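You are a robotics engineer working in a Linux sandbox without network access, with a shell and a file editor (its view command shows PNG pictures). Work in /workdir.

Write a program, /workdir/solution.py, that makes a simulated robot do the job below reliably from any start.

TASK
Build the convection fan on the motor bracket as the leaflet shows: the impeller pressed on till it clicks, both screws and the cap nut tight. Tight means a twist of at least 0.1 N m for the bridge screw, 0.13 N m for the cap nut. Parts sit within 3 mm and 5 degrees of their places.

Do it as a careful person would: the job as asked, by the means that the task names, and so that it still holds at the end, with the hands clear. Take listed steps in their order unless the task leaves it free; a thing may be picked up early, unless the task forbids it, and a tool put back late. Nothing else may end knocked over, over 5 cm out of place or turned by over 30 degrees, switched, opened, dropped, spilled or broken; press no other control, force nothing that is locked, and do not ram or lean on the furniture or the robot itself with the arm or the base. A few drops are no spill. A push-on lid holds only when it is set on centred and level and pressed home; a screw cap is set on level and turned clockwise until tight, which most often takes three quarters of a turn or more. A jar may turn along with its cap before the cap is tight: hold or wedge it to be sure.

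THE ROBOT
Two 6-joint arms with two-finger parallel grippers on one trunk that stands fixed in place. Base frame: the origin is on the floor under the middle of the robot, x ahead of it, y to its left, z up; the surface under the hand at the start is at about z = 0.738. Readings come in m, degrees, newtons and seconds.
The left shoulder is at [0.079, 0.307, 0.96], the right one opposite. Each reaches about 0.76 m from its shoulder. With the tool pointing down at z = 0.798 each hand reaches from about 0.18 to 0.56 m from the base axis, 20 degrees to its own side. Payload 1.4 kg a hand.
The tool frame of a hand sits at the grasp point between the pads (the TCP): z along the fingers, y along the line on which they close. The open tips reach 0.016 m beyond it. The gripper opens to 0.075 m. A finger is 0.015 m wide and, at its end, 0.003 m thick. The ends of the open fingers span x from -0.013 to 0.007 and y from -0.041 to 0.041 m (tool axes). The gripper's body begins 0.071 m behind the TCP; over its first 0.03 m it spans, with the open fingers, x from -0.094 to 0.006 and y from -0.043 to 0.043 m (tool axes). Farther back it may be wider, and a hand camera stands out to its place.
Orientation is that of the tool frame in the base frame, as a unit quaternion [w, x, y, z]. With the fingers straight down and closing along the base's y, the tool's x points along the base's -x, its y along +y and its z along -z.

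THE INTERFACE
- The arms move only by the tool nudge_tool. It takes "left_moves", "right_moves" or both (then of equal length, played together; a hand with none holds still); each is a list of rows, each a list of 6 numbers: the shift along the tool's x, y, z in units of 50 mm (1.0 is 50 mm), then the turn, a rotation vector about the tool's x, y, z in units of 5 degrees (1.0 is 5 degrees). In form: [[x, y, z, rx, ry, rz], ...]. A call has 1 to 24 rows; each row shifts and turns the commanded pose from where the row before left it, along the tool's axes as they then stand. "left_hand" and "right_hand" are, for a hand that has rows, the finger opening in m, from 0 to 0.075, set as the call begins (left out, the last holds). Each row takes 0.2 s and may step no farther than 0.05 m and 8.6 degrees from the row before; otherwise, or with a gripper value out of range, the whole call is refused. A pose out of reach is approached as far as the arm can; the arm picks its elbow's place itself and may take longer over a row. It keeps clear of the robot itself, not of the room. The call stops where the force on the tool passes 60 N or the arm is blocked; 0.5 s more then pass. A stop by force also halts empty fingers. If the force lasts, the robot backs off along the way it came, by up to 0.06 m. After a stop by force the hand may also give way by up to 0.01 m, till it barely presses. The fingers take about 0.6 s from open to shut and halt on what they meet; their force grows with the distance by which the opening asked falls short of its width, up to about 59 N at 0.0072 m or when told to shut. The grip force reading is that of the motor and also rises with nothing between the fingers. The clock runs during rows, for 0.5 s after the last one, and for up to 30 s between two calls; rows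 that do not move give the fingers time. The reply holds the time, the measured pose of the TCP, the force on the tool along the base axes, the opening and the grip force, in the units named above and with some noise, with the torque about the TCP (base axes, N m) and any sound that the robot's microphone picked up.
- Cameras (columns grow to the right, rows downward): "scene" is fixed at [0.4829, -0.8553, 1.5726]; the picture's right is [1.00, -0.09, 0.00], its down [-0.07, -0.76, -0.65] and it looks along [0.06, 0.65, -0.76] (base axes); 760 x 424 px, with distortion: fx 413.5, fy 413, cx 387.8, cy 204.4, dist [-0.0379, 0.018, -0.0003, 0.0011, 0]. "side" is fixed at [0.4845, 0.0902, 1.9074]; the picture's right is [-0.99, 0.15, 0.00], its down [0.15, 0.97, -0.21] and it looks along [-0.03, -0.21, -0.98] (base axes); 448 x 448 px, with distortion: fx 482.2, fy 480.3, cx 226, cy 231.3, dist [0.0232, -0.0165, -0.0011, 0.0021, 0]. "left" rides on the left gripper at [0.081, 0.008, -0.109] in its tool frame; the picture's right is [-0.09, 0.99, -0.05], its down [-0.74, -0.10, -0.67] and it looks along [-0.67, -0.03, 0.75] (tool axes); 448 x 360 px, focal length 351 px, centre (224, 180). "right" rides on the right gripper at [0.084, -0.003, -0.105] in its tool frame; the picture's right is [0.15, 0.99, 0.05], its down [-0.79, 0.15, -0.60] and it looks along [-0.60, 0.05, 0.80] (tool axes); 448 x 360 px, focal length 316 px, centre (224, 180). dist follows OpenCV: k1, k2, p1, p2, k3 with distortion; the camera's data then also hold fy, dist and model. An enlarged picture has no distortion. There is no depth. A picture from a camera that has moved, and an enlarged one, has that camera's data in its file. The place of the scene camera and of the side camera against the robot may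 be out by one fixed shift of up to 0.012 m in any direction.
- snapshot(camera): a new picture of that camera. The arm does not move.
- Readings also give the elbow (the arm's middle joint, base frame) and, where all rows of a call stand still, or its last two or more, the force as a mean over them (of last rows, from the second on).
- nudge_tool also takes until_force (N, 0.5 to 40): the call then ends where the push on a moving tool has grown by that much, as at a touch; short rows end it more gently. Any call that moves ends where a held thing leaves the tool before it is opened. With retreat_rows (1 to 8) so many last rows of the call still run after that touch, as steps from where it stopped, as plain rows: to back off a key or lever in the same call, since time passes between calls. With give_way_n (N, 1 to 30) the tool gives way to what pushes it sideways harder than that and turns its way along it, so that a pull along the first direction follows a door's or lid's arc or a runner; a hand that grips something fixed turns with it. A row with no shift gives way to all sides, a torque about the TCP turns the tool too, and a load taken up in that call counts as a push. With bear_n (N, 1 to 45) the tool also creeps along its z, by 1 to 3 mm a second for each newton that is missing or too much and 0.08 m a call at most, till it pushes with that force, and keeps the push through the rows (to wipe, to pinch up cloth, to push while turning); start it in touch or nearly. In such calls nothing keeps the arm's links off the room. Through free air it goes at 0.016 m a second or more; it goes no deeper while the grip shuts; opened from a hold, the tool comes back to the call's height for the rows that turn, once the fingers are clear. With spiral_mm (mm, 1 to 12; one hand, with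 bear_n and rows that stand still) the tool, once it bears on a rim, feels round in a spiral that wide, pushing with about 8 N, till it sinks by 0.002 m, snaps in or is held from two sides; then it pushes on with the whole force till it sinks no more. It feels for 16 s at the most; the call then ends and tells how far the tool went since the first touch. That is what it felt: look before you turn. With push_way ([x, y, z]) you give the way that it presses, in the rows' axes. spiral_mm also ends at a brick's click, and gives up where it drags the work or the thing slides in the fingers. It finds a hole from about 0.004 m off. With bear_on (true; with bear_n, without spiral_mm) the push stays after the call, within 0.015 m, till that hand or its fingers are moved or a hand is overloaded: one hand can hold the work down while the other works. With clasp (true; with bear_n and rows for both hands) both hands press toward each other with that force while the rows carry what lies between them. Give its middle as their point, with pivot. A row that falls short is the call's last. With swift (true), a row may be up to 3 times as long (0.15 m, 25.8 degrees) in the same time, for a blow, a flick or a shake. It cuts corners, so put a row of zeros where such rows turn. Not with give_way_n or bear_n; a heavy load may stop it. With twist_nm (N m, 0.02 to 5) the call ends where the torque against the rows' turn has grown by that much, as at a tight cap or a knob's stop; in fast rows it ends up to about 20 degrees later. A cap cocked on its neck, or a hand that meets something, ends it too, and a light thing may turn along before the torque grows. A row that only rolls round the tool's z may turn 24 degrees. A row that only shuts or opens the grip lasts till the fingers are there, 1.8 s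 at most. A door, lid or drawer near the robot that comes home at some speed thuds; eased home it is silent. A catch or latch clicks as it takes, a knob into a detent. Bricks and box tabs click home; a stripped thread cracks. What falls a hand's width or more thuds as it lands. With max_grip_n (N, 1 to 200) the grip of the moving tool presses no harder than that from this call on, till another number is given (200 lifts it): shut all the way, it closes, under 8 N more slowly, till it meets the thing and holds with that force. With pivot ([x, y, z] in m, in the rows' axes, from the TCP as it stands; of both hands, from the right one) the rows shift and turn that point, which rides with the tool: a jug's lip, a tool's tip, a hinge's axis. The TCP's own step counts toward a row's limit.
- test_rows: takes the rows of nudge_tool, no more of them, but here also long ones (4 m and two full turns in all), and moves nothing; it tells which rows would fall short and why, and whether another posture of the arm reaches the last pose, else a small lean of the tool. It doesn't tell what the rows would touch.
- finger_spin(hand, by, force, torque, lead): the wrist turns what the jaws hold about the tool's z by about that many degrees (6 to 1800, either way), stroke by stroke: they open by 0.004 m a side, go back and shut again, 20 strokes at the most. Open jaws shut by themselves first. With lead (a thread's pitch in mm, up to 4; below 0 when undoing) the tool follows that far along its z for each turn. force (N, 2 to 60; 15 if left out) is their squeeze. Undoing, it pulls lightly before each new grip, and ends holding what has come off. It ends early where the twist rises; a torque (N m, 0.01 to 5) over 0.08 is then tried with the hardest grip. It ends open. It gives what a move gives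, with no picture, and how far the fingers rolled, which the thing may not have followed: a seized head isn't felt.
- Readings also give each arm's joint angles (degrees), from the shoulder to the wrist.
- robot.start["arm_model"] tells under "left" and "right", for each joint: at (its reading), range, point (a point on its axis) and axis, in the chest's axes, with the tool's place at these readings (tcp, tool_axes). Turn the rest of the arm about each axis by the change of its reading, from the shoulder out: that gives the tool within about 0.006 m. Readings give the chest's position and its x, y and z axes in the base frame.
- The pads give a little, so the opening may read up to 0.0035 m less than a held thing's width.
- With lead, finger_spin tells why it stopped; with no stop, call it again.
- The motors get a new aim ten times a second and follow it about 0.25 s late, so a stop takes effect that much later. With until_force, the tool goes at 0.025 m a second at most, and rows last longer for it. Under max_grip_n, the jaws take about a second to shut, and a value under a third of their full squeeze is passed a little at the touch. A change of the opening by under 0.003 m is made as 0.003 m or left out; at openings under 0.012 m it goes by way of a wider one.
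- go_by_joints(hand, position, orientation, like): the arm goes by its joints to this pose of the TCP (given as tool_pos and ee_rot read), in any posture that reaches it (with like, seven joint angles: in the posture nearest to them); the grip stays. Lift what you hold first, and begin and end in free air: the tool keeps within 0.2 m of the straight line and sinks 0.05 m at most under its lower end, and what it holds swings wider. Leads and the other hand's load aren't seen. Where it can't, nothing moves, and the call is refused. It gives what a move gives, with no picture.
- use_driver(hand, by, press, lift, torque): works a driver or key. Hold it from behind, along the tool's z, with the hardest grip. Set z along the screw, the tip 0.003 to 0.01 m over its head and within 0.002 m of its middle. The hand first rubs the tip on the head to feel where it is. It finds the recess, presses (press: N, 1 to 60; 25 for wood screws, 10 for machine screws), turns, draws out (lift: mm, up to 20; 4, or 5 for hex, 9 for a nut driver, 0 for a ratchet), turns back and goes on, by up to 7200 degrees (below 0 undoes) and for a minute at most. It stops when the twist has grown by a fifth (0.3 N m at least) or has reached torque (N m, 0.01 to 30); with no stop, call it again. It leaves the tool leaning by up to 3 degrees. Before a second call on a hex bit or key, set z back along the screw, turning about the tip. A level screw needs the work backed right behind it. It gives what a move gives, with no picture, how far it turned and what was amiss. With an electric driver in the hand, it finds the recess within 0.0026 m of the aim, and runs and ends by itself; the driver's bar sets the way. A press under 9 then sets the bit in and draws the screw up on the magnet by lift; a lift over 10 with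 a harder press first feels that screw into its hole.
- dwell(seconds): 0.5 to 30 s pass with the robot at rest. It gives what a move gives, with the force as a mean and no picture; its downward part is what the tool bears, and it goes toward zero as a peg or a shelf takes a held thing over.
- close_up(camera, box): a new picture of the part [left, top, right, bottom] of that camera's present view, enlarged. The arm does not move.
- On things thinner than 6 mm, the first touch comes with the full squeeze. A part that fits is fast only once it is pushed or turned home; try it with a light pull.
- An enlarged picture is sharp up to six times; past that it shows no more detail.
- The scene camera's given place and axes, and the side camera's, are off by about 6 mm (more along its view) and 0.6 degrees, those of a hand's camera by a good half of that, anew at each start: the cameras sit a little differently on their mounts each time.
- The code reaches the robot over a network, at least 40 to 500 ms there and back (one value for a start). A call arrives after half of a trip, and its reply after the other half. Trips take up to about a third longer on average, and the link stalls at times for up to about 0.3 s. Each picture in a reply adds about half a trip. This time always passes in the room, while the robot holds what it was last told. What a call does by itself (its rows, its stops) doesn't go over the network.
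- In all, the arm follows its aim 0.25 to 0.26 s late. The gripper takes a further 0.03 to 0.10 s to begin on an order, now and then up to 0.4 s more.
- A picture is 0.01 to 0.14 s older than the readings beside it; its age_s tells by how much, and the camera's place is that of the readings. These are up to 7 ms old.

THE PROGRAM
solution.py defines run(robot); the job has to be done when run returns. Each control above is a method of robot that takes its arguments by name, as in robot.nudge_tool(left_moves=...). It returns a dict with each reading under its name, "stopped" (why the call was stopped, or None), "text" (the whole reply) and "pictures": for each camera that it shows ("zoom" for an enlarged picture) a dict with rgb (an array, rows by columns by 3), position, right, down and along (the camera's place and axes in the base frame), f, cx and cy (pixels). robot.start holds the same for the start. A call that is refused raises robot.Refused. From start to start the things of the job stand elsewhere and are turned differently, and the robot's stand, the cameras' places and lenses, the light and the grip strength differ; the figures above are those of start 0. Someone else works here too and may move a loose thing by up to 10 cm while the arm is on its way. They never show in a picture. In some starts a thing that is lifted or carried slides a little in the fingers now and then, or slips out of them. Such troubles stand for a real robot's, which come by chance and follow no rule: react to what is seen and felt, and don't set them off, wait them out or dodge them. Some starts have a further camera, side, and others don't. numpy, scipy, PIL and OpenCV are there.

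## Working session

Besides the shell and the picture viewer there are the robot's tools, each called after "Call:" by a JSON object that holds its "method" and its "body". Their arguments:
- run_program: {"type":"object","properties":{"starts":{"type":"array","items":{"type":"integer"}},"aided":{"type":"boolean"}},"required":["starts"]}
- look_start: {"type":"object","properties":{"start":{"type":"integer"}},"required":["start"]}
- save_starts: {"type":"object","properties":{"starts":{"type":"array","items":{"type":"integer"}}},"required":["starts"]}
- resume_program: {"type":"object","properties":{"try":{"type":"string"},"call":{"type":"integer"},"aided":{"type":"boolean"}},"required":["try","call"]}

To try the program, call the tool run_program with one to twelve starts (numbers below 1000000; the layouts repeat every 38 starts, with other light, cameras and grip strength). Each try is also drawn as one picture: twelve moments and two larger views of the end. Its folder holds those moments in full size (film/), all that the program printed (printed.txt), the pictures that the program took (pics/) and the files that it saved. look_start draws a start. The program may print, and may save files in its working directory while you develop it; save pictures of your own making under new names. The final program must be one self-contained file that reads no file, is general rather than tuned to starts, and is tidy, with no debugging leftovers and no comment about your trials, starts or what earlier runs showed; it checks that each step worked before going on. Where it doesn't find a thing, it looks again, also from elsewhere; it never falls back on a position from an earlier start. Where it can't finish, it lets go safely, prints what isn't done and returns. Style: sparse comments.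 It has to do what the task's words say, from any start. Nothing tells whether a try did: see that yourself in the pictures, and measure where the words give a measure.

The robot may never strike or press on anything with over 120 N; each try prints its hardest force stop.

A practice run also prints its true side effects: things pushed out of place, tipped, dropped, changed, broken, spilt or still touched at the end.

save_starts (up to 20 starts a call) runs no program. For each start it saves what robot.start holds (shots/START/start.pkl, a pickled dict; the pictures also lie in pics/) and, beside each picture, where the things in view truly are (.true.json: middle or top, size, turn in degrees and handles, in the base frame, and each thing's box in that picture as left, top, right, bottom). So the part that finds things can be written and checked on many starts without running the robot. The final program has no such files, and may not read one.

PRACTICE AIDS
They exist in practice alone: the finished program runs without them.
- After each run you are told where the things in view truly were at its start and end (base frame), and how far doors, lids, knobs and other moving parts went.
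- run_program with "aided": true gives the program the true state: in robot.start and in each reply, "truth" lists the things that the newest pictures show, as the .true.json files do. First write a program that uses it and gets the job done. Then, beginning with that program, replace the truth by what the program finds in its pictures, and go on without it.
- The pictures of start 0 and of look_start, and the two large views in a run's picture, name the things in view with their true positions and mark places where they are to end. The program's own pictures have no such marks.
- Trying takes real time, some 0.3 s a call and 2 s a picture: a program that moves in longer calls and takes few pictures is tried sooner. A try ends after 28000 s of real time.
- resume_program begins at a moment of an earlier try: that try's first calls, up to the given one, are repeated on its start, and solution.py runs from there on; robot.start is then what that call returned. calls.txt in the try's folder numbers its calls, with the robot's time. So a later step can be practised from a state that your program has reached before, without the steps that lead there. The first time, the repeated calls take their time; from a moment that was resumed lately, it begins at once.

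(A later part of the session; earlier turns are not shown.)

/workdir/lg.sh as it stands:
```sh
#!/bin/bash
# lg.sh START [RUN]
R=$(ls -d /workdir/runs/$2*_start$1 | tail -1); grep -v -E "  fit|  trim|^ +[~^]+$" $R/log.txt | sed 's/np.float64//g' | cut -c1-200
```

```bash
cd /workdir && cat src/f_arm.py src/h_space.py
```

```text
# ---------------------------------------------------------------- arms

STILL = [0.0] * 6
ROW = np.repeat([0.05, 5 * DEG], 3)
WOBBLE = deviations(0.7, 0.7, 0.15, 0.15)
SAG = np.array([0, 0.4, 0.1, 1.3, 1.4, 0]) * DEG
LASH = np.array([0.13, 0.06, 0.02, 0.04, 0.1, 0.06]) * DEG
RATTLE = np.array([0.08, 0.04, 0.03, 0.04, 0.06, 0.04]) * DEG
STIFFNESS = np.array([80, 80, 80, 10, 10, 10])
FRICTION = np.array([0.42, 0, 0, 0.72, 0.72, 0.72]) * DEG
LOADED_FRICTION = np.array([0, 1.1, 1.0, 1.2, 1.2, 0]) * DEG
UNEVEN = np.array([0.06, 0.13, 0.18, 0.14, 0.08, 0.08, 0.04, 0.08, 0.1, 0.1, 0.06, 0.06]) * DEG


def camera_pose(picture):
    U, _, V = np.linalg.svd(np.array([picture['right'], picture['down'], picture['along']], float).T)
    return pose(picture['position'], U @ V)


class Drag(Belief):
    """Learns how far the command has to run ahead of each joint, against friction and the weight in the hand."""

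    def __init__(self):
        super().__init__()
        self.lasting, self.local, self.weight = self.add(UNEVEN + 0.03 * DEG), self.add(UNEVEN), self.add([0])

    def lead(self, load, lever, way):
        bias, band = (self.x[self.lasting] + self.x[self.local]).reshape(2, 6)
        return bias + way * (band + FRICTION + LOADED_FRICTION * abs(load)) + self.x[self.weight] * lever / STIFFNESS

    def carry(self, weight):
        self.fade(self.weight, 0, (0.3 * weight) ** 2)
        self.x[self.weight] = weight


class Arm:
    """Moves one arm by its joints, makes up for their friction and tells where the tool truly is."""

    def __init__(self, robot, side, belief):
        self.robot, self.side, self.belief, self.drag = robot, side, belief, Drag()
        self.mirror = 1 if side == 'right' else -1
        model = robot.start['arm_model'][side]
        self.base = np.array(model['point'][0]) * [1, 1, 0] + robot.start['chest position']
        self.q, self.play, self.held, self.hold = self.angles(model['at']), np.zeros(6), None, None
        self.offset = belief.add(np.array([0.5, 0.7, 0.6, 3, 2.5, 2.5]) * DEG)
        self.sag = belief.add(np.array([0, 0.3, 0.4, 0.5, 0.8, 0.1]) * DEG)
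        self.stand = belief.add(deviations(14, 12, 0.8, 0.1))
        self.wobble, self.rattle = belief.add(WOBBLE), belief.add(RATTLE)
        trimmed = pose(self.base + [0.35, 0, -0.08], hand_axes(0))
        self.settle(inverse(trimmed, self.base))
        belief.learn(lambda: (self.pose() - trimmed)[:3, 3], self.slots(), np.eye(3) / (2.5 * MM) ** 2)
        self.read(robot.start)
        self.aim, self.heard = forward(self.q, self.base), ''
        tool = pose(robot.start[side + '_tool_pos'], (np.array(model['tool_axes']) @ robot.start['chest axes']).T)
        self.mount = twist(untwist(inv(tool) @ camera_pose(robot.start['pictures'][side])))
        self.camera = Frame(belief, self, self.mount, deviations(2.5, 3, 0.4, 0.4))
        eye = self.mount[:3, 3] / MM
        cube = apply(pose(eye, self.mount[:3, :3]), list(itertools.product((-12, 12), (-12, 12), (-24, 0))))
        boom = [(x, eye[1] + y, eye[2] + z) for x in (-20, eye[0]) for y in (-8, 8) for z in (-16, -3)]
        self.hulls = HAND_HULLS + [Hull(cube), Hull(boom)]
        self.corners = np.vstack([hull.corners for hull in self.hulls])

    def angles(self, j):
        return np.array([self.mirror * j[0], j[1], j[3] - 90, j[4], self.mirror * (j[5] - 90), self.mirror * j[6]]) * DEG

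    def read(self, reply):
        self.reply = reply
        q = self.angles(reply[self.side + '_joint angles'])
        T = forward(q, self.base)
        R = Rotation.from_quat(np.roll(reply[self.side + '_ee_rot'], -1)).as_matrix()
        miss = untwist(pose(reply[self.side + '_tool_pos'] - T[:3, 3], R @ T[:3, :3].T))
        weight = np.array([17, 17, 17, 1, 1, 1])
        J = jacobian(q, self.base) * weight[:, None]
        self.settle(q + solve(J.T @ J + np.eye(6), J.T @ (miss * weight)))
        self.width = reply[self.side + '_grip_width']

    def settle(self, q):
        step, self.q = q - self.q, q
        self.play = np.clip(self.play + np.where(abs(step) > 0.1 * DEG, step / (0.1 * DEG), 0), -1, 1)
        self.load = self.loads(q)[0]
        keep = np.exp(-abs(step).max() / (40 * DEG))
        self.belief.fade(self.wobble, keep, np.diag(WOBBLE ** 2) * (1 - keep ** 2))
        self.drag.fade(self.drag.local, keep, np.diag(UNEVEN ** 2) * (1 - keep ** 2))
        self.shake(np.exp(-abs(step).max() / (3 * DEG)))

    def shake(self, keep=0.0, size=1.0):
        self.belief.fade(self.rattle, keep, np.diag((size * RATTLE) ** 2) * (1 - keep ** 2))

    def loads(self, q):
        """How heavily gravity loads each joint, and the joints' levers to the fingertips."""
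        places, axes, T = chain(q, self.base)
        arms = apply(T, [(-0.04, 0, -0.12), (0, 0, 0.012)])[:, None] - places
        hand, tips = axes[:, 0] * arms[..., 1] - axes[:, 1] * arms[..., 0]
        return -(hand + tips * self.drag.x[self.drag.weight] / 16) / 0.3, tips

    def error(self, load):
        return self.belief.x[self.offset] + self.belief.x[self.rattle] - LASH * self.play + (self.belief.x[self.sag] + SAG) * load

    def root(self):
        x = self.belief.x[self.stand]
        return pose(self.base + x[:3], rot(x[3:]))

    def pose(self, q=None):
        q = self.q + self.error(self.load) if q is None else q + self.error(self.loads(q)[0])
        return self.root() @ forward(q, np.zeros(3)) @ twist(self.belief.x[self.wobble])

    def slots(self):
        return self.offset + self.sag + self.stand + self.wobble + self.rattle

    def joints(self, T):
        """The joint readings at which the tool is truly at T."""
        q = inverse(inv(self.root()) @ T @ twist(-self.belief.x[self.wobble]), np.zeros(3))
        return q - self.error(self.loads(q - self.belief.x[self.offset])[0])

    def command(self, q, way=0, push=0):
        """The joint command under which joints that move this way arrive at q, with that push downward."""
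        load, lever = self.loads(q)
        lead = self.drag.lead(load, lever, way) - push * lever / STIFFNESS
        return np.clip(q + lead, LOWEST - 2 * DEG, HIGHEST + 2 * DEG)

    def rows_to(self, q):
        start, goal = self.aim, forward(q, self.base)
        x = untwist(inv(start) @ goal)
        rows, n = [], int(max(norm(x[:3]) / 0.048, norm(x[3:]) / (8.3 * DEG))) + 1
        for k in range(n):
            row = untwist(inv(self.aim) @ between(start, goal, (k + 1) / n))
            self.aim = self.aim @ twist(row)
            rows.append((row / ROW).tolist())
        return rows

    def send(self, rows, opening=None, **options):
        """Plays rows. Tells whether they ran to their end; a stop that was not asked for is trouble."""
        if opening is not None:
            options[self.side + '_hand'] = float(np.clip(opening, 0, 0.075))
        for k in range(0, len(rows), 24):
            reply = self.robot.nudge_tool(**{self.side + '_moves': rows[k:k + 24]}, **options)
            options.pop(self.side + '_hand', None)
            self.read(reply)
            self.heard += ' '.join(line for line in reply['text'].split('\n') if 'sound' in line)
            if reply['stopped'] or 'out of reach' in reply['text']:
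                self.relax()
                if 'until_force' in options or 'twist_nm' in options:
                    return False
                raise Trouble(f'the {self.side} arm was stopped: {reply["stopped"] or "out of reach"}')
        return True

    def follow(self, route, opening=None, rest=1, free=True, push=0, **options):
        """Goes through a list of joint readings, a row or more for each."""
        rows, last, way, run = [], self.q, np.zeros(6), np.zeros(6)
        least = (0.1 if len(route) > 1 else 0.02) * DEG
        for k, q in enumerate(route):
            ahead = route[min(k + 1, len(route) - 1)] - last
            ahead = np.where(abs(ahead) > 0.2 * DEG, ahead, route[-1] - last)
            turned = np.where(abs(ahead) > least, np.sign(ahead), way)
            run = np.where(turned == way, run, 0) + abs(q - last)
            way = turned
            if k == 0:
                rows += self.rows_to(self.command(last, 0.8 * way))
            command = self.command(q + LASH * (way - self.play) * abs(way), way, push)
            rows += self.rows_to(command)
            last = q
        ended = self.send(rows + [STILL] * rest, opening, **options)
        if ended and free and rest:
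            loads = self.loads(last)
            self.drag.learn(lambda: self.drag.lead(*loads, way) - command + self.q, list(range(len(self.drag.x))),
                            np.diag((run > (0.7 * DEG if len(route) > 1 else least)) / (0.14 * DEG) ** 2))
        return ended

    def trim(self, point, goal, tolerance, yaw=None, lower=True, tries=8):
        """Brings a point of the tool to the goal by wrist and shoulder; without `lower`, all but the shoulder's part."""
        for _ in range(tries):
            T, J, step = self.pose(), jacobian(self.q, self.base, point), np.zeros(6)
            miss = np.append(goal - apply(T, point), 0 if yaw is None else wrap(yaw - bearing(T[:3, 1])))
            step[[1, 3, 4, 5]] = solve(np.vstack([J[:3], np.eye(6)[5] if yaw is None else J[5]])[:, [1, 3, 4, 5]], miss)
            rates = J[:3] if lower else J[:2] - np.outer(J[:2, 1], J[2] / J[2, 1])
            effect = abs(step) * (norm(rates, axis=0) + (yaw is not None) * 0.026 * abs(J[5]))
            say('  trim', effect[[1, 3, 4, 5]] * np.sign(step[[1, 3, 4, 5]]) / MM)
            if effect.max() < tolerance:
                break
            self.follow([np.clip(self.q + step * (effect >= tolerance), LOWEST, HIGHEST)])

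    def downward(self, point):
        """The shoulder's turn that lowers a point of the tool by a metre, and the way that the point goes with it."""
        way = jacobian(self.q, self.base, point)[:3, 1]
        return np.eye(6)[1] / -way[2], way / -way[2]

    def rise(self, height, step):
        line = self.line(self.pose(), pose(UP * height) @ self.pose(), step)
        self.follow([np.clip(q, LOWEST, HIGHEST) for q in line])

    def line(self, start, goal, step=0.02):
        x = untwist(inv(start) @ goal)
        n = int(max(norm(x[:3]) / step, norm(x[3:]) / (6 * DEG))) + 1
        return [self.joints(between(start, goal, (k + 1) / n)) for k in range(n)]

    def go(self, goal, step=0.01, **options):
        route = self.line(self.pose(), goal, step)
        if min(map(slack, route)) < min(slack(self.q), 0) - 1.5 * DEG:
            raise Trouble(f'the {self.side} arm cannot reach that far')
        self.follow(route, **options)

    def relax(self):
        """Takes all strain off the joints where they stand, and makes the commanded pose known again."""
        self.aim = forward(self.command(self.q), self.base)
        turn = np.roll(Rotation.from_matrix(self.aim[:3, :3]).as_quat(), 1)
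        try:
            self.read(self.robot.go_by_joints(hand=self.side, position=self.aim[:3, 3].tolist(),
                                              orientation=turn.tolist()))
        except self.robot.Refused:
            self.aim = forward(self.q, self.base)

    def grip(self, opening, force=200, wait=2):
        self.send([STILL] * wait, opening, max_grip_n=force)

    def balls(self, q):
        """Centres and radii of balls round the arm's links, and then round the hand."""
        places, _, T = chain(q, self.base)
        links = [places[k] + share * (places[k + 1] - places[k]) for k in (1, 2) for share in (0.25, 0.5, 0.75, 1)]
        hand = apply(T, [(-0.045, 0, -0.1), self.mount[:3, 3], (-0.02, 0, -0.025)])
        return np.vstack([links, places[4], hand]), np.array([55, 55, 55, 60, 60, 55, 50, 50, 50, 70, 35, 55]) * MM

    def distance(self, points, width):
        """How far points in the tool's frame are from the fingers, and from the rest of the hand."""
        folded = points.copy()
        folded[:, 1] = abs(points[:, 1]) - width / 2
        return (np.min([hull.distance(folded) for hull in FINGER_HULLS], 0),
                np.min([hull.distance(points) for hull in self.hulls], 0))

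    def hides(self, eye, points, own):
        hidden = np.zeros(len(points), bool)
        if not own:
            rays = points - eye
            for centre, radius in list(zip(*self.balls(self.q)))[:-3]:
                share = (rays @ (centre - eye) / (rays ** 2).sum(1)).clip(0, 1)
                hidden |= norm(eye + share[:, None] * rays - centre, axis=1) < radius
        T = inv(self.pose())
        eye, points = apply(T, eye), apply(T, points)
        hidden |= covered(HAND_HULLS if own else self.hulls, eye, points, 3 * MM)
        shift = np.array([0, self.width / 2, 0])
        for flip in ([1, 1, 1], [1, -1, 1]):
            hidden |= covered(FINGER_HULLS, eye * flip - shift, points * flip - shift, (0.2 if own else 1.5) * MM)
        return hidden


# ---------------------------------------------------------------- free space

FAR = 0.025


def body_distance(points, base):
    shelf = np.maximum(points[:, 0] - 0.18, points[:, 2] - 0.86)
    return np.minimum(shelf, norm(points[:, :2] - base[:2], axis=1) - 0.09)


def awkwardness(q):
    room = slack(q) / DEG
    return np.inf if room < 3 else 0.15 * max(0, 9 - room) + 0.15 * q[5] ** 2 + 0.8 * q[4] ** 2


def tightness(room, wanted=6 * MM):
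    return np.inf if room < 1.2 * MM else 6 * max(0, 1 - room / wanted) ** 2


class Space:
    """What an arm has to keep clear of."""

    def __init__(self, bench, arm, without=(), extra=()):
        self.arm, self.level = arm, bench.level()
        things = [thing for thing in bench.things if thing not in without and thing is not arm.held]
        self.points = np.vstack([bench.clutter, *extra] + [apply(thing.pose(), thing.skin) for thing in things])
        self.tree = cKDTree(self.points)

    def near(self, T, floor=-np.inf):
        """The points near the hand and above a floor, in the tool's frame."""
        p = apply(inv(T), self.points)
        return p[(abs(p - (0, 0, -0.09)) < (0.145, 0.09, 0.135)).all(1) & (self.points[:, 2] > floor)]

    def hand_room(self, T, width, floor=-np.inf):
        corners = apply(T, self.arm.corners)
        return np.concatenate([*self.arm.distance(self.near(T, floor), width), corners[:, 2] - self.level - 3 * MM,
                               body_distance(corners, self.arm.base), [FAR]]).min()

    def link_room(self, q):
        centres, radii = self.arm.balls(q)
        return (np.minimum(self.tree.query(centres, distance_upper_bound=0.1)[0], centres[:, 2] - self.level) - radii)[:-3].min()

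    def room(self, q, width):
        T = self.arm.pose(q)
        tips = apply(T, [(0, width / 2, 0.016), (0, -width / 2, 0.016)])
        room = min(self.hand_room(T, width), self.link_room(q), tips[:, 2].min() - self.level)
        if self.arm.held:
            load = apply(T @ self.arm.held.local(), self.arm.held.skin[::1 + len(self.arm.held.skin) // 250])
            room = min(room, self.tree.query(load, distance_upper_bound=FAR)[0].min(),
                       load[:, 2].min() - self.level, body_distance(load, self.arm.base).min())
        return room

    def raised(self, q, height):
        T = forward(q, self.arm.base)
        if height <= T[2, 3]:
            return q
        T[2, 3] = height
        return np.clip(inverse(T, self.arm.base), LOWEST + 3 * DEG, HIGHEST - 3 * DEG)

    def detours(self, start, goal):
        yield []
        low = min(forward(q, self.arm.base)[2, 3] for q in (start, goal))
        for rise in (0.03, 0.06, 0.09, 0.12, 0.15, 0.19, 0.24):
            yield [self.raised(start, low + rise), self.raised(goal, low + rise)]
        for height, rise in itertools.product((0.2, 0.28), (0.05, 0.12, 0.2)):
            hub = inverse(pose([0.3, 0, self.level + height], hand_axes(0, 15 * DEG)), self.arm.base * UP)
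            hubs = [np.concatenate([q[:1], hub[1:5], q[5:] / 2]) for q in (start, goal)]
            yield [self.raised(start, low + rise), *hubs, self.raised(goal, low + rise)]

    def steps(self, stops):
        route = []
        for a, b in zip(stops, stops[1:]):
            x = untwist(inv(forward(a, self.arm.base)) @ forward(b, self.arm.base))
            n = int(np.ceil(max(norm(x[:3]) / 0.028, norm(x[3:]) / (7 * DEG), abs(b - a).max() / (8 * DEG)) - 1e-6))
            route += [a + (b - a) * (k + 1) / n for k in range(n)]
        before = ([stops[0]] * 2 + route)[-2]
        return route[:-1] + [before + (stops[-1] - before) * share for share in (0.6, 0.9, 1)]

    def route(self, goal, width):
        """Joint readings that lead to the goal by the lowest way that has room."""
        ends = [(self.arm.pose(q)[:3, 3], self.room(q, width)) for q in (self.arm.q, goal)]
        least = min(4 * MM, min(room for _, room in ends) - 2 * MM)
        best, best_lack = None, np.inf
        for detour in self.detours(self.arm.q, goal):
            route, lack = self.steps([self.arm.q, *detour, goal]), 0
            for q in route:
                place, room = self.arm.pose(q)[:3, 3], self.room(q, width)
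                wanted = min(0.02, *(end_room - 2 * MM + 0.2 * norm(place - end) for end, end_room in ends))
                lack = max(lack, wanted - room) if room > least else np.inf
                if lack >= best_lack - MM:
                    break
            else:
                best, best_lack = route, lack
            if best_lack < MM:
                break
        if best is None:
            raise Trouble(f'the {self.arm.side} arm finds no free way')
        return best
```

```bash
cd /workdir && cat src/i_plan.py src/j_skills.py
```

```text
# ---------------------------------------------------------------- planning

PAD = np.array([0, 0, 10.5 * MM])
TILTS = np.array([-32, -25, -18, -9, 0, 8, 16, 24, 32, 39, 45, 50]) * DEG
TURNS = np.arange(24) * 15 * DEG
RELEASE = 7 * MM


def upright(T):
    return T[2, 2] > 0.9


def closing_ways(kind, T):
    """The bearings along which the jaws can close on a part."""
    if kind in ('stator', 'bridge'):
        return bearing(T[:3, 1]) + TURNS[::12] if abs(T[2, 1]) < 0.3 else []
    if abs(T[2, 2]) < 0.9:
        return bearing(T[:3, 2]) + TURNS[6::12]
    return yaw_of(T) + (TURNS[::4] if kind == 'disc' else TURNS)


class Hold:
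    """One way for an arm to take a thing that stands at T."""

    def __init__(self, space, thing, T, grip, way, tilt):
        x, z, width, floor, cost = grip
        self.space, self.arm, self.thing, self.tilt, self.width = space, space.arm, thing, tilt, width * MM
        self.spot = np.array([x, 0, z]) * MM
        pad = apply(T, self.spot)
        depth = 5.8 * MM * (np.cos(tilt) + abs(np.sin(tilt)))
        pad[2] = max(pad[2], (T[2, 3] if upright(T) else space.level) + (floor + 2.5) * MM + depth)
        self.floor = pad[2] - depth - 0.8 * MM
        self.tool = pose(pad, hand_axes(way - np.pi / 2, tilt)) @ pose(-PAD)
        self.grip = inv(T) @ self.tool
        self.key = (self.arm.side, grip, tilt, np.sign(self.grip[1, 1]) * (SYMMETRY.get(thing.kind, 0) > 3),
                    round(self.grip[2, 2], 2), round(way - yaw_of(T), 2) * (thing.kind == 'bracket'))
        self.cost = cost + 0.5 * (tilt / (45 * DEG)) ** 2
        self.checked, self.room, self.opening, self.back = False, 0, None, None

    def check(self):
        """Adds what reach and room cost, and settles the opening and the way in."""
        if not self.checked:
            self.checked = True
            q = self.arm.joints(self.tool)
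            self.cost += awkwardness(q)
            if self.cost < np.inf:
                self.room = min(self.clearance(), self.space.link_room(q))
                self.cost += tightness(self.room)
        return self.cost

    def clearance(self):
        own = apply(inv(self.grip), self.thing.skin)
        wide = own[(abs(own[:, 1]) > self.width / 2 + 0.7 * MM) & (apply(self.tool, own)[:, 2] > self.floor)]
        room = min(self.space.hand_room(self.tool, self.width, self.floor), self.arm.distance(own, 0)[1].min() + 2 * MM)
        if room < MM:
            return room
        points = np.vstack([wide, self.space.near(self.tool, self.floor)])
        gaps = np.array([2.5, 4, 6, 9]) * MM
        rooms = np.minimum.accumulate([self.arm.distance(points, self.width + 2 * gap)[0].min(initial=FAR) for gap in gaps])
        best = np.minimum(rooms, gaps).argmax()
        self.opening = self.width + 2 * gaps[best]
        ways = []
        for back in (-self.tool[:3, 2], (UP - self.tool[:3, 2]) / 2, UP):
            if slack(self.arm.joints(pose(back * 0.045) @ self.tool)) > DEG:
                ways.append((min(self.space.hand_room(pose(back * d) @ self.tool, self.opening, self.floor)
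                                 for d in (0.008, 0.018, 0.03, 0.045)), back))
                if ways[-1][0] > min(rooms[best], 6 * MM):
                    break
        way_room, self.back = max(ways, key=lambda way: way[0], default=(0, None))
        return min(room, rooms[best], gaps[best] + MM, way_room)


class Target:
    """Poses at any of which a thing is to end, coming down from `rise` above; it may be let go `short` of them."""

    def __init__(self, poses, rise, tilt_cost, short=0.0):
        self.poses, self.rise, self.tilt_cost, self.short, self.costs = poses, rise, tilt_cost, short, {}

    def best(self, space, grip, width):
        """The cost, the pose and the height of release that suit a thing held in this way."""
        tilt = angle_between((self.poses[0] @ grip)[:3, 2], -UP)
        best, options = (np.inf, None, 0), []
        for T in self.poses if self.tilt_cost(tilt) < np.inf else []:
            cost = awkwardness(space.arm.joints(pose(UP * self.rise) @ T @ grip))
            if cost < np.inf:
                options.append(((cost + awkwardness(space.arm.joints(T @ grip))) / 2 + self.tilt_cost(tilt), T))
        for cost, T in sorted(options, key=lambda option: option[0]):
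            room = space.link_room(space.arm.joints(T @ grip))
            heights = [*np.arange(self.rise, self.short, -0.015), *np.linspace(self.short, 0, int(self.short / 0.003) + 1)]
            for height in heights:
                tool = pose(UP * height) @ T @ grip
                if cost + tightness(room, 4 * MM) >= best[0]:
                    break
                floor = apply(tool, [(-0.005, 0, 0.0163), (0.006, 0, 0.0163)])[:, 2].min() + MM
                room = min(room, space.hand_room(tool, width, floor), space.hand_room(tool, width + RELEASE, floor))
                total = cost + tightness(room, 4 * MM) + 100 * height
                if height <= self.short and total < best[0]:
                    best = total, T, height
        return best

    def cost(self, hold, space):
        if hold.key not in self.costs:
            self.costs[hold.key] = self.best(space, hold.grip, hold.width)[0]
        return self.costs[hold.key]


class Plan:
    """Works out how to take one thing and where to put it."""

    def __init__(self, bench, thing, without=(), extra=()):
        self.bench, self.thing = bench, thing
        self.spaces = {arm: Space(bench, arm, (thing, *without), extra) for arm in bench.arms}

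    def holds(self, T):
        holds = []
        for arm, space in self.spaces.items():
            reach = norm((T[:3, 3] - arm.base)[:2])
            for way, tilt in itertools.product(closing_ways(self.thing.kind, T), TILTS):
                roll = wrap(way - np.pi / 2 - bearing(T[:3, 3] - arm.base))
                if abs(roll) < 125 * DEG and reach < 0.57 + 0.3 * np.sin(tilt) * np.cos(roll) - 0.04 * np.cos(roll):
                    for grip in GRIPS[self.thing.kind]:
                        holds.append(Hold(space, self.thing, T, grip, way, tilt))
                        holds[-1].cost += 0.1 * roll ** 2
        return sorted(holds, key=lambda hold: hold.cost)

    def direct(self, T, target=None, limit=np.inf):
        """The cheapest hold that takes the thing from T to the target, with its cost."""
        best = None
        onward = [(hold, target.cost(hold, hold.space) if target else 0) for hold in self.holds(T)]
        for hold, cost in sorted(onward, key=lambda pair: pair[0].cost + pair[1]):
            if hold.cost + cost + 0.15 >= limit:
                break
            if hold.check() + cost < limit:
                best, limit = hold, hold.cost + cost
        return (limit, best) if best else (np.inf, None)

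    def resting(self):
        """The attitudes in which the thing may be laid down, the best first."""
        if self.thing.kind == 'screw':
            return [LYING_SCREW]
        return [np.eye(4)]

    def spots(self, builder, keep_clear):
        """Free places on the bench, the handiest first, each with a cost."""
        space, level = self.spaces[builder], self.bench.level()
        grid = np.array(list(itertools.product(np.arange(0.26, 0.68, 0.01), np.arange(-0.6, 0.6, 0.01))))
        radius = norm(apply(self.resting()[0], self.thing.skin - self.thing.middle)[:, :2], axis=1).max()
        room = cKDTree(np.vstack([space.points, *keep_clear])[:, :2]).query(grid)[0] - radius
        edge = self.bench.inland(grid) - radius
        cost = (15 * np.maximum(abs(norm(grid - builder.base[:2], axis=1) - 0.37) - 0.05, 0)
                + 50 * np.maximum(0.04 - room, 0) + 30 * np.maximum(0.03 - edge, 0)
                + 2 * norm(grid - self.thing.place()[:2], axis=1))
        cost[(room < 0.008) | (edge < 0.003)] = np.inf
        while cost.min() < np.inf:
            k = cost.argmin()
            yield cost[k], np.append(grid[k], level)
            cost[norm(grid - grid[k], axis=1) < 0.035] = np.inf

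    def halfway(self, holds, target, builder, keep_clear=()):
        """The cheapest hold and resting pose from which the thing gets on to the target, with the whole cost."""
        best, tried = (np.inf, None, None), 0
        for spot_cost, spot in itertools.islice(self.spots(builder, keep_clear), 150):
            if tried >= 8 or spot_cost + holds[0].cost > best[0]:
                break
            attitude = self.resting()[0]
            poses = [yawed(turn, spot) @ pose(-apply(attitude, self.thing.middle) * [1, 1, 0]) @ attitude for turn in TURNS]
            alike = SYMMETRY.get(self.thing.kind, 0) < 3 and upright(attitude)
            reached = False
            for group in [poses] if alike else [[T] for T in poses[::2]]:
                down = Target(group, 0.03, lambda tilt: 0)
                cost, hold = min(((hold.cost + down.cost(hold, hold.space) + spot_cost, hold) for hold in holds),
                                 key=lambda pair: pair[0])
                reached |= cost < np.inf
                if cost < best[0]:
                    T = down.best(hold.space, hold.grip, hold.width)[1]
                    if T is not None:
                        cost += min(self.direct(T, target, best[0] - cost)[0], 12 + 3 * spot_cost)
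                        if cost < best[0]:
                            best = cost, hold, T
            tried += reached
        return best

    def some_holds(self):
        """A few good and unlike holds for the thing as it stands."""
        chosen = []
        for hold in sorted(self.holds(self.thing.pose()), key=Hold.check):
            like = [other for other in chosen if other.arm is hold.arm]
            if hold.cost < np.inf and len(like) < 5 and all(
                    norm(untwist(inv(other.tool) @ hold.tool)[3:]) > 22 * DEG for other in like):
                chosen.append(hold)
        return chosen


# ---------------------------------------------------------------- handling

class Lost(Trouble):
    """A thing is not where it was thought to be."""

    def __init__(self, thing):
        super().__init__(f'the {thing.kind} is not where it should be')
        self.thing = thing


class Seat:
    """Where a part belongs on the bracket, and the rim of the other part at which it is threaded on."""

    def __init__(self, kind, x, z, guide, rim, top):
        self.kind, self.guide, self.part = kind, guide, None
        self.place, self.rim, self.top = np.array([x, 0, z]) * MM, np.array([x, 0, rim]) * MM, top * MM


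def leaflet():
    on_shaft = ('rotor', 118.7, 126.7)
    return [*(Seat('long spacer', x, 7, 'bracket', 58, 58) for x in (-26, 26)),
            Seat('rotor', 0, 8, 'bracket', 18, 50), Seat('stator', 0, 23, 'bracket', 58, 126.7),
            *(Seat('short spacer', x, 43, 'bracket', 58, 58) for x in (-26, 26)),
            Seat('bush', 0, 43, *on_shaft), Seat('bridge', 0, 55, *on_shaft),
            *(Seat('screw', x, 57.5, 'bridge', 9, 64) for x in (-26, 26)),
            Seat('disc', 0, 73, *on_shaft), Seat('collar', 0, 85, *on_shaft), Seat('impeller', 0, 97, *on_shaft),
            Seat('washer', 0, 112, *on_shaft), Seat('nut', 0, 124, *on_shaft)]


class Hands(Bench):
    """Takes things, carries them and puts them in place."""

    def __init__(self, robot):
        super().__init__(robot)
        self.parked, self.mounted = set(), {}

    def travel(self, arm, T, opening=None):
        for other in self.arms:
            if other is not arm:
                self.park(other)
        self.parked.discard(arm)
        self.move(arm, T, opening)

    def move(self, arm, T, opening=None):
        goal = np.clip(arm.joints(T), LOWEST + DEG, HIGHEST - DEG)
        arm.follow(Space(self, arm).route(goal, max(arm.width, opening or 0)), opening)

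    def park(self, arm):
        if arm not in self.parked:
            self.move(arm, pose(arm.base + [0.2, -0.22 * arm.mirror, 0.02], hand_axes(-0.8 * arm.mirror, 10 * DEG)))
            self.parked.add(arm)

    def look(self, arm, thing, doubt=None):
        """Measures a thing, and its neighbours, with the arm's camera."""
        view = self.zoom(arm.side, thing.place(thing.middle), thing.size + 0.008 + (0 if doubt is None else 2.4 * doubt[0, 0] ** 0.5))
        found = self.measure(view, thing, doubt)
        if found:
            self.measure_others(view, thing.place(), thing.size + 0.02, thing)
        return found

    def measure_others(self, view, point, radius, *done):
        near = [thing for thing in self.things
                if thing not in done and norm(apply(thing.pose(), thing.skin) - point, axis=1).min() < radius]
        for thing in sorted(near, key=lambda thing: -thing.size):
            self.measure(view, thing, least=0.5)

    def pick(self, hold):
        arm, thing = hold.arm, hold.thing

        def aim(distance):
            return pose(hold.back * distance) @ thing.pose() @ hold.grip
        space, before = Space(self, arm), thing.place()
        wide = min(hold.width + 0.026, 0.075)
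        distance = max((0.045, 0.065, 0.09, 0.12), key=lambda d: (
            slack(arm.joints(aim(d))) > 0, min(space.hand_room(aim(d), wide), 0.012)))
        self.travel(arm, aim(distance), wide)
        if not self.look(arm, thing, thing.doubt(deviations(6, 0, 0, 6), pivot=thing.middle)):
            raise Lost(thing)
        if norm(thing.place() - before) > 6 * MM:
            raise Trouble(f'the {thing.kind} has moved')
        if space.hand_room(aim(distance), hold.opening) > 6 * MM:
            distance = min(distance, thing.height + 6 * MM)
        arm.relax()
        arm.go(aim(distance), opening=hold.opening)
        if not self.look(arm, thing, thing.doubt(deviations(1.5, 0.5, 0, 1))):
            raise Lost(thing)
        tolerance = np.clip(0.25 * hold.room, 0.5 * MM, 1.2 * MM)
        if hold.room < 5 * MM:
            arm.trim(PAD, apply(aim(distance), PAD), tolerance, tries=4)
        start = arm.pose()
        arm.follow(arm.line(start, pose(apply(aim(0), PAD) - apply(start, PAD)) @ start, 4 * MM))
        arm.trim(PAD, apply(aim(0), PAD), 1.2 * MM, tries=3)
        say('pick miss', (arm.pose() - aim(0))[:3] @ [*PAD, 1] / MM)
        arm.send(arm.rows_to(arm.command(arm.q)) + [STILL] * 4, 0, max_grip_n=200)
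        say('width', arm.width / MM, arm.reply[arm.side + '_grasp_force'])
        if not -4 * MM < arm.width - hold.width < 3 * MM:
            arm.grip(hold.opening)
            arm.go(aim(0.04))
            raise Trouble(f'the grip on the {thing.kind} missed')
        self.attach(hold)
        arm.drag.carry(thing.weight)
        arm.rise(0.03, 5 * MM)

    def attach(self, hold):
        """The jaws have centred and squared the thing."""
        arm, thing = hold.arm, hold.thing
        T = inv(arm.pose()) @ thing.pose()
        spot, across = apply(T, hold.spot), np.array([0, 1.0, 0])
        width = T[:3, 1] * np.sign(T[1, 1]) if thing.kind in ('stator', 'bridge') else across - T[:3, 2] * T[1, 2]
        thing.fix(arm, arm.pose() @ pose(spot * [1, 0, 1], swing(width, across)) @ pose(-spot) @ T)
        thing.loosen(thing.doubt(np.array([1 * MM, 0.4 * MM, 0.8 * MM, 0.5 * DEG, DEG, 0.5 * DEG]), arm.pose()[:3, :3], hold.spot))
        arm.held, arm.hold = thing, hold

    def check_held(self, arm, view):
        thing, errors = arm.held, np.array([3 * MM, 0.2 * MM, 3 * MM, 0.3 * DEG, 6 * DEG, 0.3 * DEG])
        slip = thing.doubt(errors, arm.pose()[:3, :3], arm.hold.spot)
        thing.loosen(slip / 2500)
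        if arm.width < arm.hold.width - 4 * MM or not self.measure(view, thing, slip, 0.4):
            raise Lost(thing)

    def release(self, arm, parent, errors, rise):
        thing = arm.held
        thing.weight = max(arm.drag.x[arm.drag.weight][0], 0)
        arm.drag.carry(0)
        arm.send(arm.rows_to(arm.command(arm.q, push=1)) + [STILL])
        thing.fix(parent, thing.pose())
        thing.loosen(thing.doubt(errors))
        arm.held = None
        arm.send(arm.rows_to(arm.command(arm.q)) + [STILL] * 2, arm.hold.width + RELEASE)
        arm.rise(rise, 8 * MM)

    def inspect(self, arm, rim, cameras=()):
        """Measures the held part and what stands round the rim that it is to meet."""
        thing = arm.held
        middle = thing.place(thing.middle * [1, 1, min(1, 0.02 / thing.middle[2])])
        centre, radius = (middle + rim) / 2, norm(middle - rim) / 2 + min(thing.size, 0.06) + 4 * MM
        for camera in (arm.side, *cameras):
            view = self.zoom(camera, centre, radius)
            if camera == arm.side:
                self.check_held(arm, view)
            else:
                self.measure(view, thing, least=0.55)
            self.measure_others(view, rim, radius + 0.03, thing)

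    def wiggle(self, arm, T, size, keyed):
        """Leans lightly downward and shakes the held part to and fro about the tool pose T."""
        q, rows = arm.joints(T), []
        down = arm.downward(PAD)[0]
        for k, (a, b) in enumerate([(1, 0), (0, 1), (1, 1), (1, -1)]):
            for side in (1, -1):
                way = np.array([0, 1, 0, a * side, b * side, keyed * side * (-1) ** (k // 2)])
                shift = way * [0, 0, 0, size / 0.24, size / 0.2, size / 0.3] + down * (2 + k) * MM
                rows += arm.rows_to(arm.command(q + shift, way)) + [STILL]
        arm.send(rows + arm.rows_to(arm.command(q)))

    def mount(self, arm, seat, goal, short):
        thing, bracket, guide = arm.held, self.mounted['bracket'], self.mounted[seat.guide]
        goal = inv(bracket.pose()) @ goal

        def over(point, height):
            return pose(point + UP * height, (bracket.pose() @ goal)[:3, :3]) @ inv(thing.local())

        def rim():
            return guide.place(seat.rim)

        def depth():
            return (rim() - thing.place())[2]
        clear = bracket.place()[2] + seat.top + 0.015 - rim()[2]
        self.travel(arm, over(rim(), clear))
        self.inspect(arm, rim())
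        arm.relax()
        keyed = thing.kind in ('stator', 'bridge')
        point = thing.local()[:3, 3]
        for attempt in range(8):
            down, way = arm.downward(point)
            arm.follow(arm.line(over(rim(), -depth()), over(rim() - way * 4 * MM, 0), 4 * MM))
            if attempt % 2 == 0:
                self.inspect(arm, rim(), self.fixed if attempt == 2 else ())
            offset = rot(UP * 2.4 * attempt)[0] * 0.45 * MM * np.sqrt(attempt)
            yaw = bearing(over(rim(), 0)[:3, 1]) if keyed else None
            arm.trim(thing.local()[:3, 3], rim() + offset, 0.3 * MM if seat.guide == 'bracket' else 0.5 * MM, yaw, False)
            way = 4.5 * MM - depth()
            arm.follow([arm.q + down * way * share for share in (0.25, 0.5, 0.75, 1)], free=False)
            say('peck', thing.kind, attempt, (thing.place() - rim()) / MM, arm.reply[arm.side + '_contact_force'])
            if depth() < 2.2 * MM:
                self.wiggle(arm, arm.pose(), 5 * MM, keyed)
                say('wiggled', (thing.place() - rim()) / MM)
            if depth() > 2.2 * MM:
                break
        else:
            raise Trouble(f'the {thing.kind} does not go on')
        home = bracket.place(seat.place)

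        def height():
            return (thing.place() - home)[2]
        for _ in range(4):
            route = arm.line(over(home, height()), over(home, short or -2.5 * MM), 4 * MM)
            arm.follow(route, free=False, until_force=5)
            say('slide', (thing.place() - home) / MM, arm.reply[arm.side + '_contact_force'])
            if height() < short + 1.2 * MM:
                break
            stuck = height()
            arm.follow([arm.joints(over(home, stuck + 1.5 * MM))], free=False)
            self.wiggle(arm, over(home, stuck), 9 * MM, keyed)
            say('wiggled', (thing.place() - home) / MM)
        self.release(arm, bracket, np.zeros(6), bracket.place()[2] + seat.top + 0.015 - thing.place()[2])
        thing.fix(bracket, bracket.pose() @ goal)
        thing.loosen(thing.doubt(deviations(0.2, 2, 1.5, 0.5) if thing.kind == 'rotor' else deviations(0.5, 2, 0.5, 0.7)))
        self.mounted[thing.kind], seat.part = thing, thing
        self.measure_others(self.zoom(arm.side, bracket.place(UP * 0.05), 0.08), bracket.place(), 0.08)
        say('seated', self.look(arm, thing), thing.local()[:3, 3] / MM, thing.local()[:2, 2] / DEG)
```

```bash
cd /workdir && cat dev/debug.py dev/e10.py show.py mont.py; ls runs/020_start1; cat runs/020_start1/printed.txt | head -50
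```

```text
# ======== development harness ========
import pickle as _pk, time as _time, traceback as _tb
np.set_printoptions(suppress=True, precision=2, linewidth=200)
_OUT = None; _N = [0]; _PICS = []; _CALLS = []; TRUTH = {}; _FITS = []; SAVE_FITS = True; KEEP = True
NAMES = {'motor bracket': 'bracket', 'motor rotor': 'rotor', 'motor stator': 'stator', 'thrust bush': 'bush', 'bearing bridge': 'bridge', 'cooling disc': 'disc', 'shaft collar': 'collar', 'fiber washer': 'washer', 'bridge screw': 'screw', 'fan impeller': 'impeller', 'cap nut': 'nut', 'long spacer': 'long spacer', 'short spacer': 'short spacer'}
def say(*a):
    print(f'#{_N[0]}', *a, file=_OUT, flush=True)
_STD = ('tool_pos', 'ee_rot', 'contact_force', 'mean force', 'wrist_torque', 'grip_width', 'grasp_force', 'joint angles', 'elbow', 'chest', 'joints allow', 'times; it', 'taken')
class Spy:
    def __init__(s, robot): s.r = robot; s.start = robot.start; s.Refused = robot.Refused
    def __getattr__(s, name):
        f = getattr(s.r, name)
        def call(**kw):
            _N[0] += 1
            r = f(**kw)
            ex = [l for l in r['text'].split('\n') if not l.startswith('t:') and not any(k in l.split(':')[0] for k in _STD)]
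            if ex or r['stopped']: say('  REPLY', name, r['stopped'], ex)
            if 'truth' in r: TRUTH['now'] = r['truth']
            _CALLS.append((_N[0], name, kw, {k: v for k, v in r.items() if k != 'pictures'}))
            return r
        return call
def draw(view, items, sc=1, im=None):
    if im is None: im = cv2.resize(np.ascontiguousarray(view.rgb[..., ::-1]), None, fx=sc, fy=sc, interpolation=cv2.INTER_CUBIC)
    for shapes, T, col, hid in items:
        P = outline(shapes, T, 4 * T[2, 3] / view.f)[0]; P = apply(T, P)
        if hid: P = P[~hid(P)]
        for x, y in view.pixels(P).clip(-9, 3000): cv2.circle(im, (int(round((x + .5) * sc - .5)), int(round((y + .5) * sc - .5))), sc // 2, col, -1)
    return im
_shoot = Bench.shoot
def shoot(self, camera, box=None):
    v = _shoot(self, camera, box); v.n = _N[0]; v.cam = camera
    if KEEP: _PICS.append(dict(n=v.n, cam=camera, png=cv2.imencode('.jpg', v.rgb, [1, 97])[1], f=v.f, cx=v.centre[0] + .5, cy=v.centre[1] + .5, C=v.frame.pose(), level=self.level(), arms=[(a.q.copy(), a.width, a.pose(), a.mount, a.camera.local(), a.play.copy(), a.held and a.held.kind) for a in self.arms], truth=TRUTH.get('now'), things=[(t.kind, t.pose()) for t in self.things]))
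    return v
Bench.shoot = shoot
_match = match
def match(view, shapes, expected, spread_, hidden, *a, **k):
    fit = _match(view, shapes, expected, spread_, hidden, *a, **k)
    name = next((n for n, s in DRAWINGS.items() if s is shapes or shapes[0] in s), 'other')
    if hasattr(view, 'n') and SAVE_FITS:
        C = view.frame.pose()
        if fit:
            say(f'   fit {view.cam} {name} score {fit.score:.2f} n {fit.count} share {fit.share:.2f} strain {fit.strain:.1f} d', C[:3, :3] @ (fit.T[:3, 3] - expected[:3, 3]) / MM, (C @ expected)[:3, :3] @ untwist(inv(expected) @ fit.T)[3:] / DEG)
            _FITS.append(dict(n=view.n, name=name, T=fit.T, info=fit.info, pull=fit.pull, score=fit.score, strain=fit.strain))
        else: say(f'   fit {view.cam} {name} none')
        view.im = draw(view, [(shapes, fit.T, (0, 0, 255) if fit.good(.45) else (255, 0, 255), hidden)] if fit else [(shapes, expected, (255, 255, 0), hidden)], im=getattr(view, 'im', None)); view.k = getattr(view, 'k', 0) + 1
        if fit: cv2.putText(view.im, f'{name} {fit.score:.2f} {fit.strain:.0f}', (3, 15 + 13 * view.k), 0, .4, (0, 255, 255), 1)
        cv2.imwrite(f'f{view.n:04d}.jpg', view.im, [1, 90])
    return fit
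def true_pose(t, level):
    k = NAMES[t['name']]; c = np.array(t['centre']); T = yawed(t['yaw'] * DEG, [c[0], c[1], level + (0.012 if k == 'washer' else 0)])
    if k == 'stator': T = T @ pose([-0.016, 0, 0])
    if k == 'screw': T = T @ yawed(np.pi / 2) @ pose([-.0078, 0, 0]) @ LYING_SCREW
    return T
def run(robot):
    global _OUT
    _OUT = open('log.txt', 'w'); t0 = _time.time()
    if 'truth' in robot.start: TRUTH['now'] = robot.start['truth']
    try: main(Spy(robot))
    except Exception: say(_tb.format_exc()); print('EXC', _tb.format_exc()[-300:])
    finally:
        say('real', _time.time() - t0, 'cpu', _time.process_time())
        _pk.dump((_CALLS, _FITS), open('log.pkl', 'wb'))
        for k in range(0, len(_PICS), 60): _pk.dump(_PICS[k:k + 60], open(f'pics{k // 60}.pkl', 'wb'))

def from_truth(B, robot):
    TR = [t for t in robot.start['truth'] if t['name'] in NAMES]
    level = np.mean([t['centre'][2] - t['size'][2] / 2 for t in TR if NAMES[t['name']] not in ('washer', 'screw')])
    B.top.T = pose(UP * level); B.belief.fade(B.top.own, .1, 0)
    for t in TR: B.add(NAMES[t['name']], true_pose(t, level), deviations(1.5, 0, 0, 1 if NAMES[t['name']] != 'screw' else 3))
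    edge = min(t['centre'][0] for t in TR) - .03
    B.inland = lambda p: p[:, 0] - edge
    B.mounted['bracket'] = next(t for t in B.things if t.kind == 'bracket')
def calibrate(B):
    for A in B.arms: A.relax()
    for A in B.arms:
        br = min((t for t in B.things if t.kind in ('bracket', 'stator')), key=lambda t: norm(t.place() - A.base) + .1 * (t.kind == 'stator'))
        P = br.place() + UP * .01; far = max(0, norm((P - A.base)[:2]) - .42) * 150
        for w, (h, yaw, tilt) in zip((.075, .04, .075), [(.18, 0, 10), (.13, -30, 30), (.16, 60, 10)]):
            for extra in range(0, 40, 5):
                Rr = hand_axes(bearing(P - A.base), (tilt + extra) * DEG) @ rot(UP * yaw * DEG); T = pose(P - Rr @ np.array([-.5 * (h - .05), 0, h]), Rr)
                if slack(A.joints(T)) > 0 and Space(B, A).room(A.joints(T), w) > .02:
                    B.travel(A, T, w); v = B.shoot(A.side); B.measure_fingers(A, v); B.measure(v, br); break
def main(robot):
    B=Hands(robot); from_truth(B,robot); calibrate(B); br=B.mounted['bracket']
    for seat in leaflet()[:8]:
        turns={'stator':TURNS[:1],'bridge':TURNS[::12]}.get(seat.kind,TURNS)
        target=lambda:Target([br.pose()@yawed(a,seat.place) for a in turns],seat.top+.015-seat.place[2],lambda t:(t/(25*DEG))**2,.012)
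        t0=_time.process_time(); tg=target()
        cost,hold=min((Plan(B,t).direct(t.pose(),tg) for t in B.things if t.kind==seat.kind and t.parent is B.top),key=lambda p:p[0])
        say('PLAN',seat.kind,cost,hold and (hold.arm.side,hold.tilt/DEG,hold.opening,hold.cost),_time.process_time()-t0)
        B.pick(hold); A=hold.arm
        c,T,short=target().best(Space(B,A),inv(A.held.local()),hold.width); say('goal',c,short)
        B.mount(A,seat,T,short)
import json,glob,pickle,sys
import numpy as np
from PIL import Image
def truth(s):
    d={}
    for f in sorted(glob.glob(f'shots/{s}/pics/*.true.json')):
        for t in json.load(open(f))['things']:
            d[(t['name'],tuple(t['centre']))]=t
    return list(d.values())
if __name__=='__main__':
  for s in range(20):
    st=pickle.load(open(f'shots/{s}/start.pkl','rb'))
    print('==',s,list(st['pictures']), st['pictures']['scene']['position'], st['pictures']['scene']['rgb'].shape, st['pictures']['scene']['f'], st['pictures']['left']['f'], st['pictures']['right']['f'])
    for t in sorted(truth(s),key=lambda t:t['name']):
        if s<4 or t['name'] in('motor bracket','motor rotor','bridge screw') or t['tilt']>3:print('  ',t['name'],t['centre'],t['size'],t['yaw'],t['tilt'],t['foot_top_z'])
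import sys,cv2,numpy as np,os
def mont(files,out,cols=2,label=True,scale=1):
    I=[cv2.imread(f) if isinstance(f,str) else f for f in files]
    if scale!=1: I=[cv2.resize(i,None,fx=scale,fy=scale,interpolation=cv2.INTER_AREA if scale<1 else cv2.INTER_CUBIC) for i in I]
    h=max(i.shape[0] for i in I); w=max(i.shape[1] for i in I)
    W=np.zeros((h*((len(I)+cols-1)//cols),w*cols,3),np.uint8)
    for k,i in enumerate(I):
        i=i.copy()
        if label and isinstance(files[k],str): cv2.putText(i,os.path.basename(files[k])[:-4],(3,13),0,.45,(0,255,255),1)
        W[k//cols*h:k//cols*h+i.shape[0],k%cols*w:k%cols*w+i.shape[1]]=i
    cv2.imwrite(out,W)
if __name__=='__main__': mont(sys.argv[3:],'/workdir/pics/m.png',int(sys.argv[1]),scale=float(sys.argv[2]))
calls.txt
f0006.jpg
f0008.jpg
f0010.jpg
f0014.jpg
f0016.jpg
f0018.jpg
f0020.jpg
f0023.jpg
f0030.jpg
f0033.jpg
f0048.jpg
f0049.jpg
f0051.jpg
f0054.jpg
f0059.jpg
f0062.jpg
f0073.jpg
f0074.jpg
f0076.jpg
f0079.jpg
film
film.png
log.pkl
log.txt
pics
pics0.pkl
printed.txt
solution.py
EXC ning, **options)
  File "solution.py", line 691, in send
    raise Trouble(f'the {self.side} arm was stopped: {reply["stopped"] or "out of reach"}')
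<run_path>.Trouble: the right arm was stopped: stopped in row 6 (right hand): the held thing left the tool; the commanded pose is now the measured one
```

View /workdir/runs/020_start1/film.png

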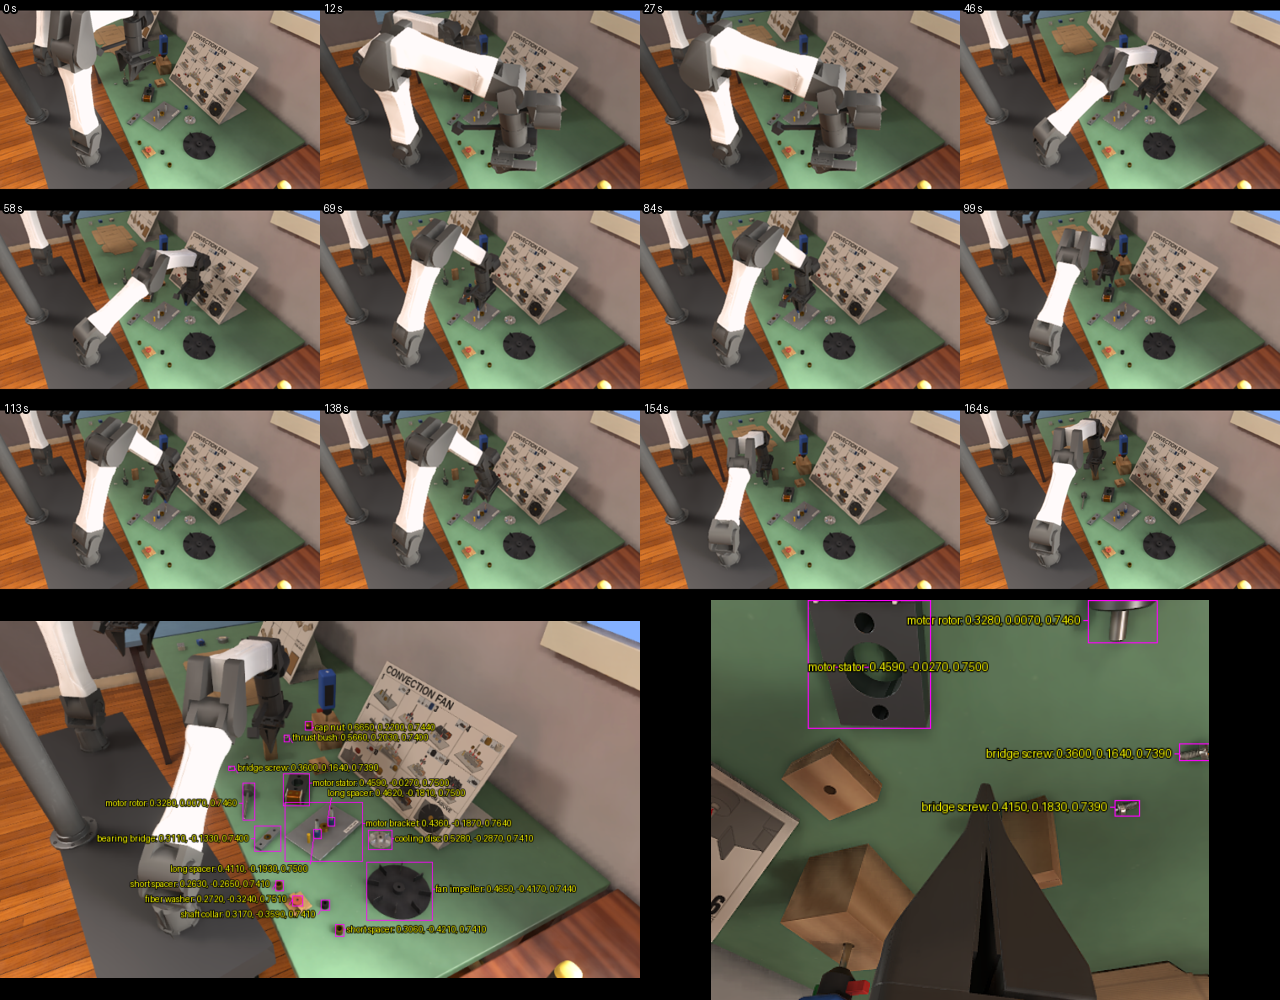

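```bash
cd /workdir && ./lg.sh 1 020 | tail -30; tail -8 runs/020_start1/calls.txt | cut -c1-300; ls runs/020_start1/film
```

```text
#57 goal 0.9386881309727185 0.0
#64 peck long spacer 0 [-0.91 -0.26 -2.58] [0.0, -0.2, 1.4]
#65   REPLY nudge_tool stopped in row 6 (right hand): the force on the tool changed by as much as was asked; the commanded pose now lies on the row's line, as far along as the tool got ["stopped in ro
#66 slide [-0.6  -0.05 44.84] [0.0, 0.2, 3.8]
#68 wiggled [ 0.46  0.2  42.03]
#69 slide [ 0.4   0.16 -0.51] [-0.1, 0.0, 2.7]
#74 seated True [25.83 -0.29  7.02] [-0.01 -0.17]
#74 PLAN rotor 0.4736645793540091 ('right', (16.0), (0.026000000000000002), (0.06357998142785296)) 0.6403814960000003
#83 pick miss [ 0.56 -0.49 -2.28]
#84 width 7.1000000000000005 55.6
#85 goal 0.38979697851315415 0.0
#86   REPLY nudge_tool stopped in row 6 (right hand): the held thing left the tool; the commanded pose is now the measured one ['stopped in row 6 (right hand): the held thing left the tool; the comman
#87 Traceback (most recent call last):
  File "solution.py", line 1457, in run
    try: main(Spy(robot))
  File "solution.py", line 1492, in main
    B.mount(A,seat,T,short)
  File "solution.py", line 1354, in mount
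    self.travel(arm, over(rim(), clear))
  File "solution.py", line 1227, in travel
    self.move(arm, T, opening)
  File "solution.py", line 1231, in move
    arm.follow(Space(self, arm).route(goal, max(arm.width, opening or 0)), opening)
  File "solution.py", line 709, in follow
    ended = self.send(rows + [STILL] * rest, opening, **options)
  File "solution.py", line 691, in send
    raise Trouble(f'the {self.side} arm was stopped: {reply["stopped"] or "out of reach"}')
<run_path>.Trouble: the right arm was stopped: stopped in row 6 (right hand): the held thing left the tool; the commanded pose is now the measured one

#87 real 135.52930879592896 cpu 4.479724182
80 152.1 s nudge_tool
81 153.5 s nudge_tool
82 154.9 s nudge_tool
83 156.2 s nudge_tool
84 158.0 s nudge_tool
85 160.6 s nudge_tool
86 163.2 s nudge_tool
87 164.2 s go_by_joints
00_0s.png
01_12s.png
02_27s.png
03_46s.png
04_58s.png
05_69s.png
06_84s.png
07_99s.png
08_113s.png
09_138s.png
10_154s.png
11_164s.png
```

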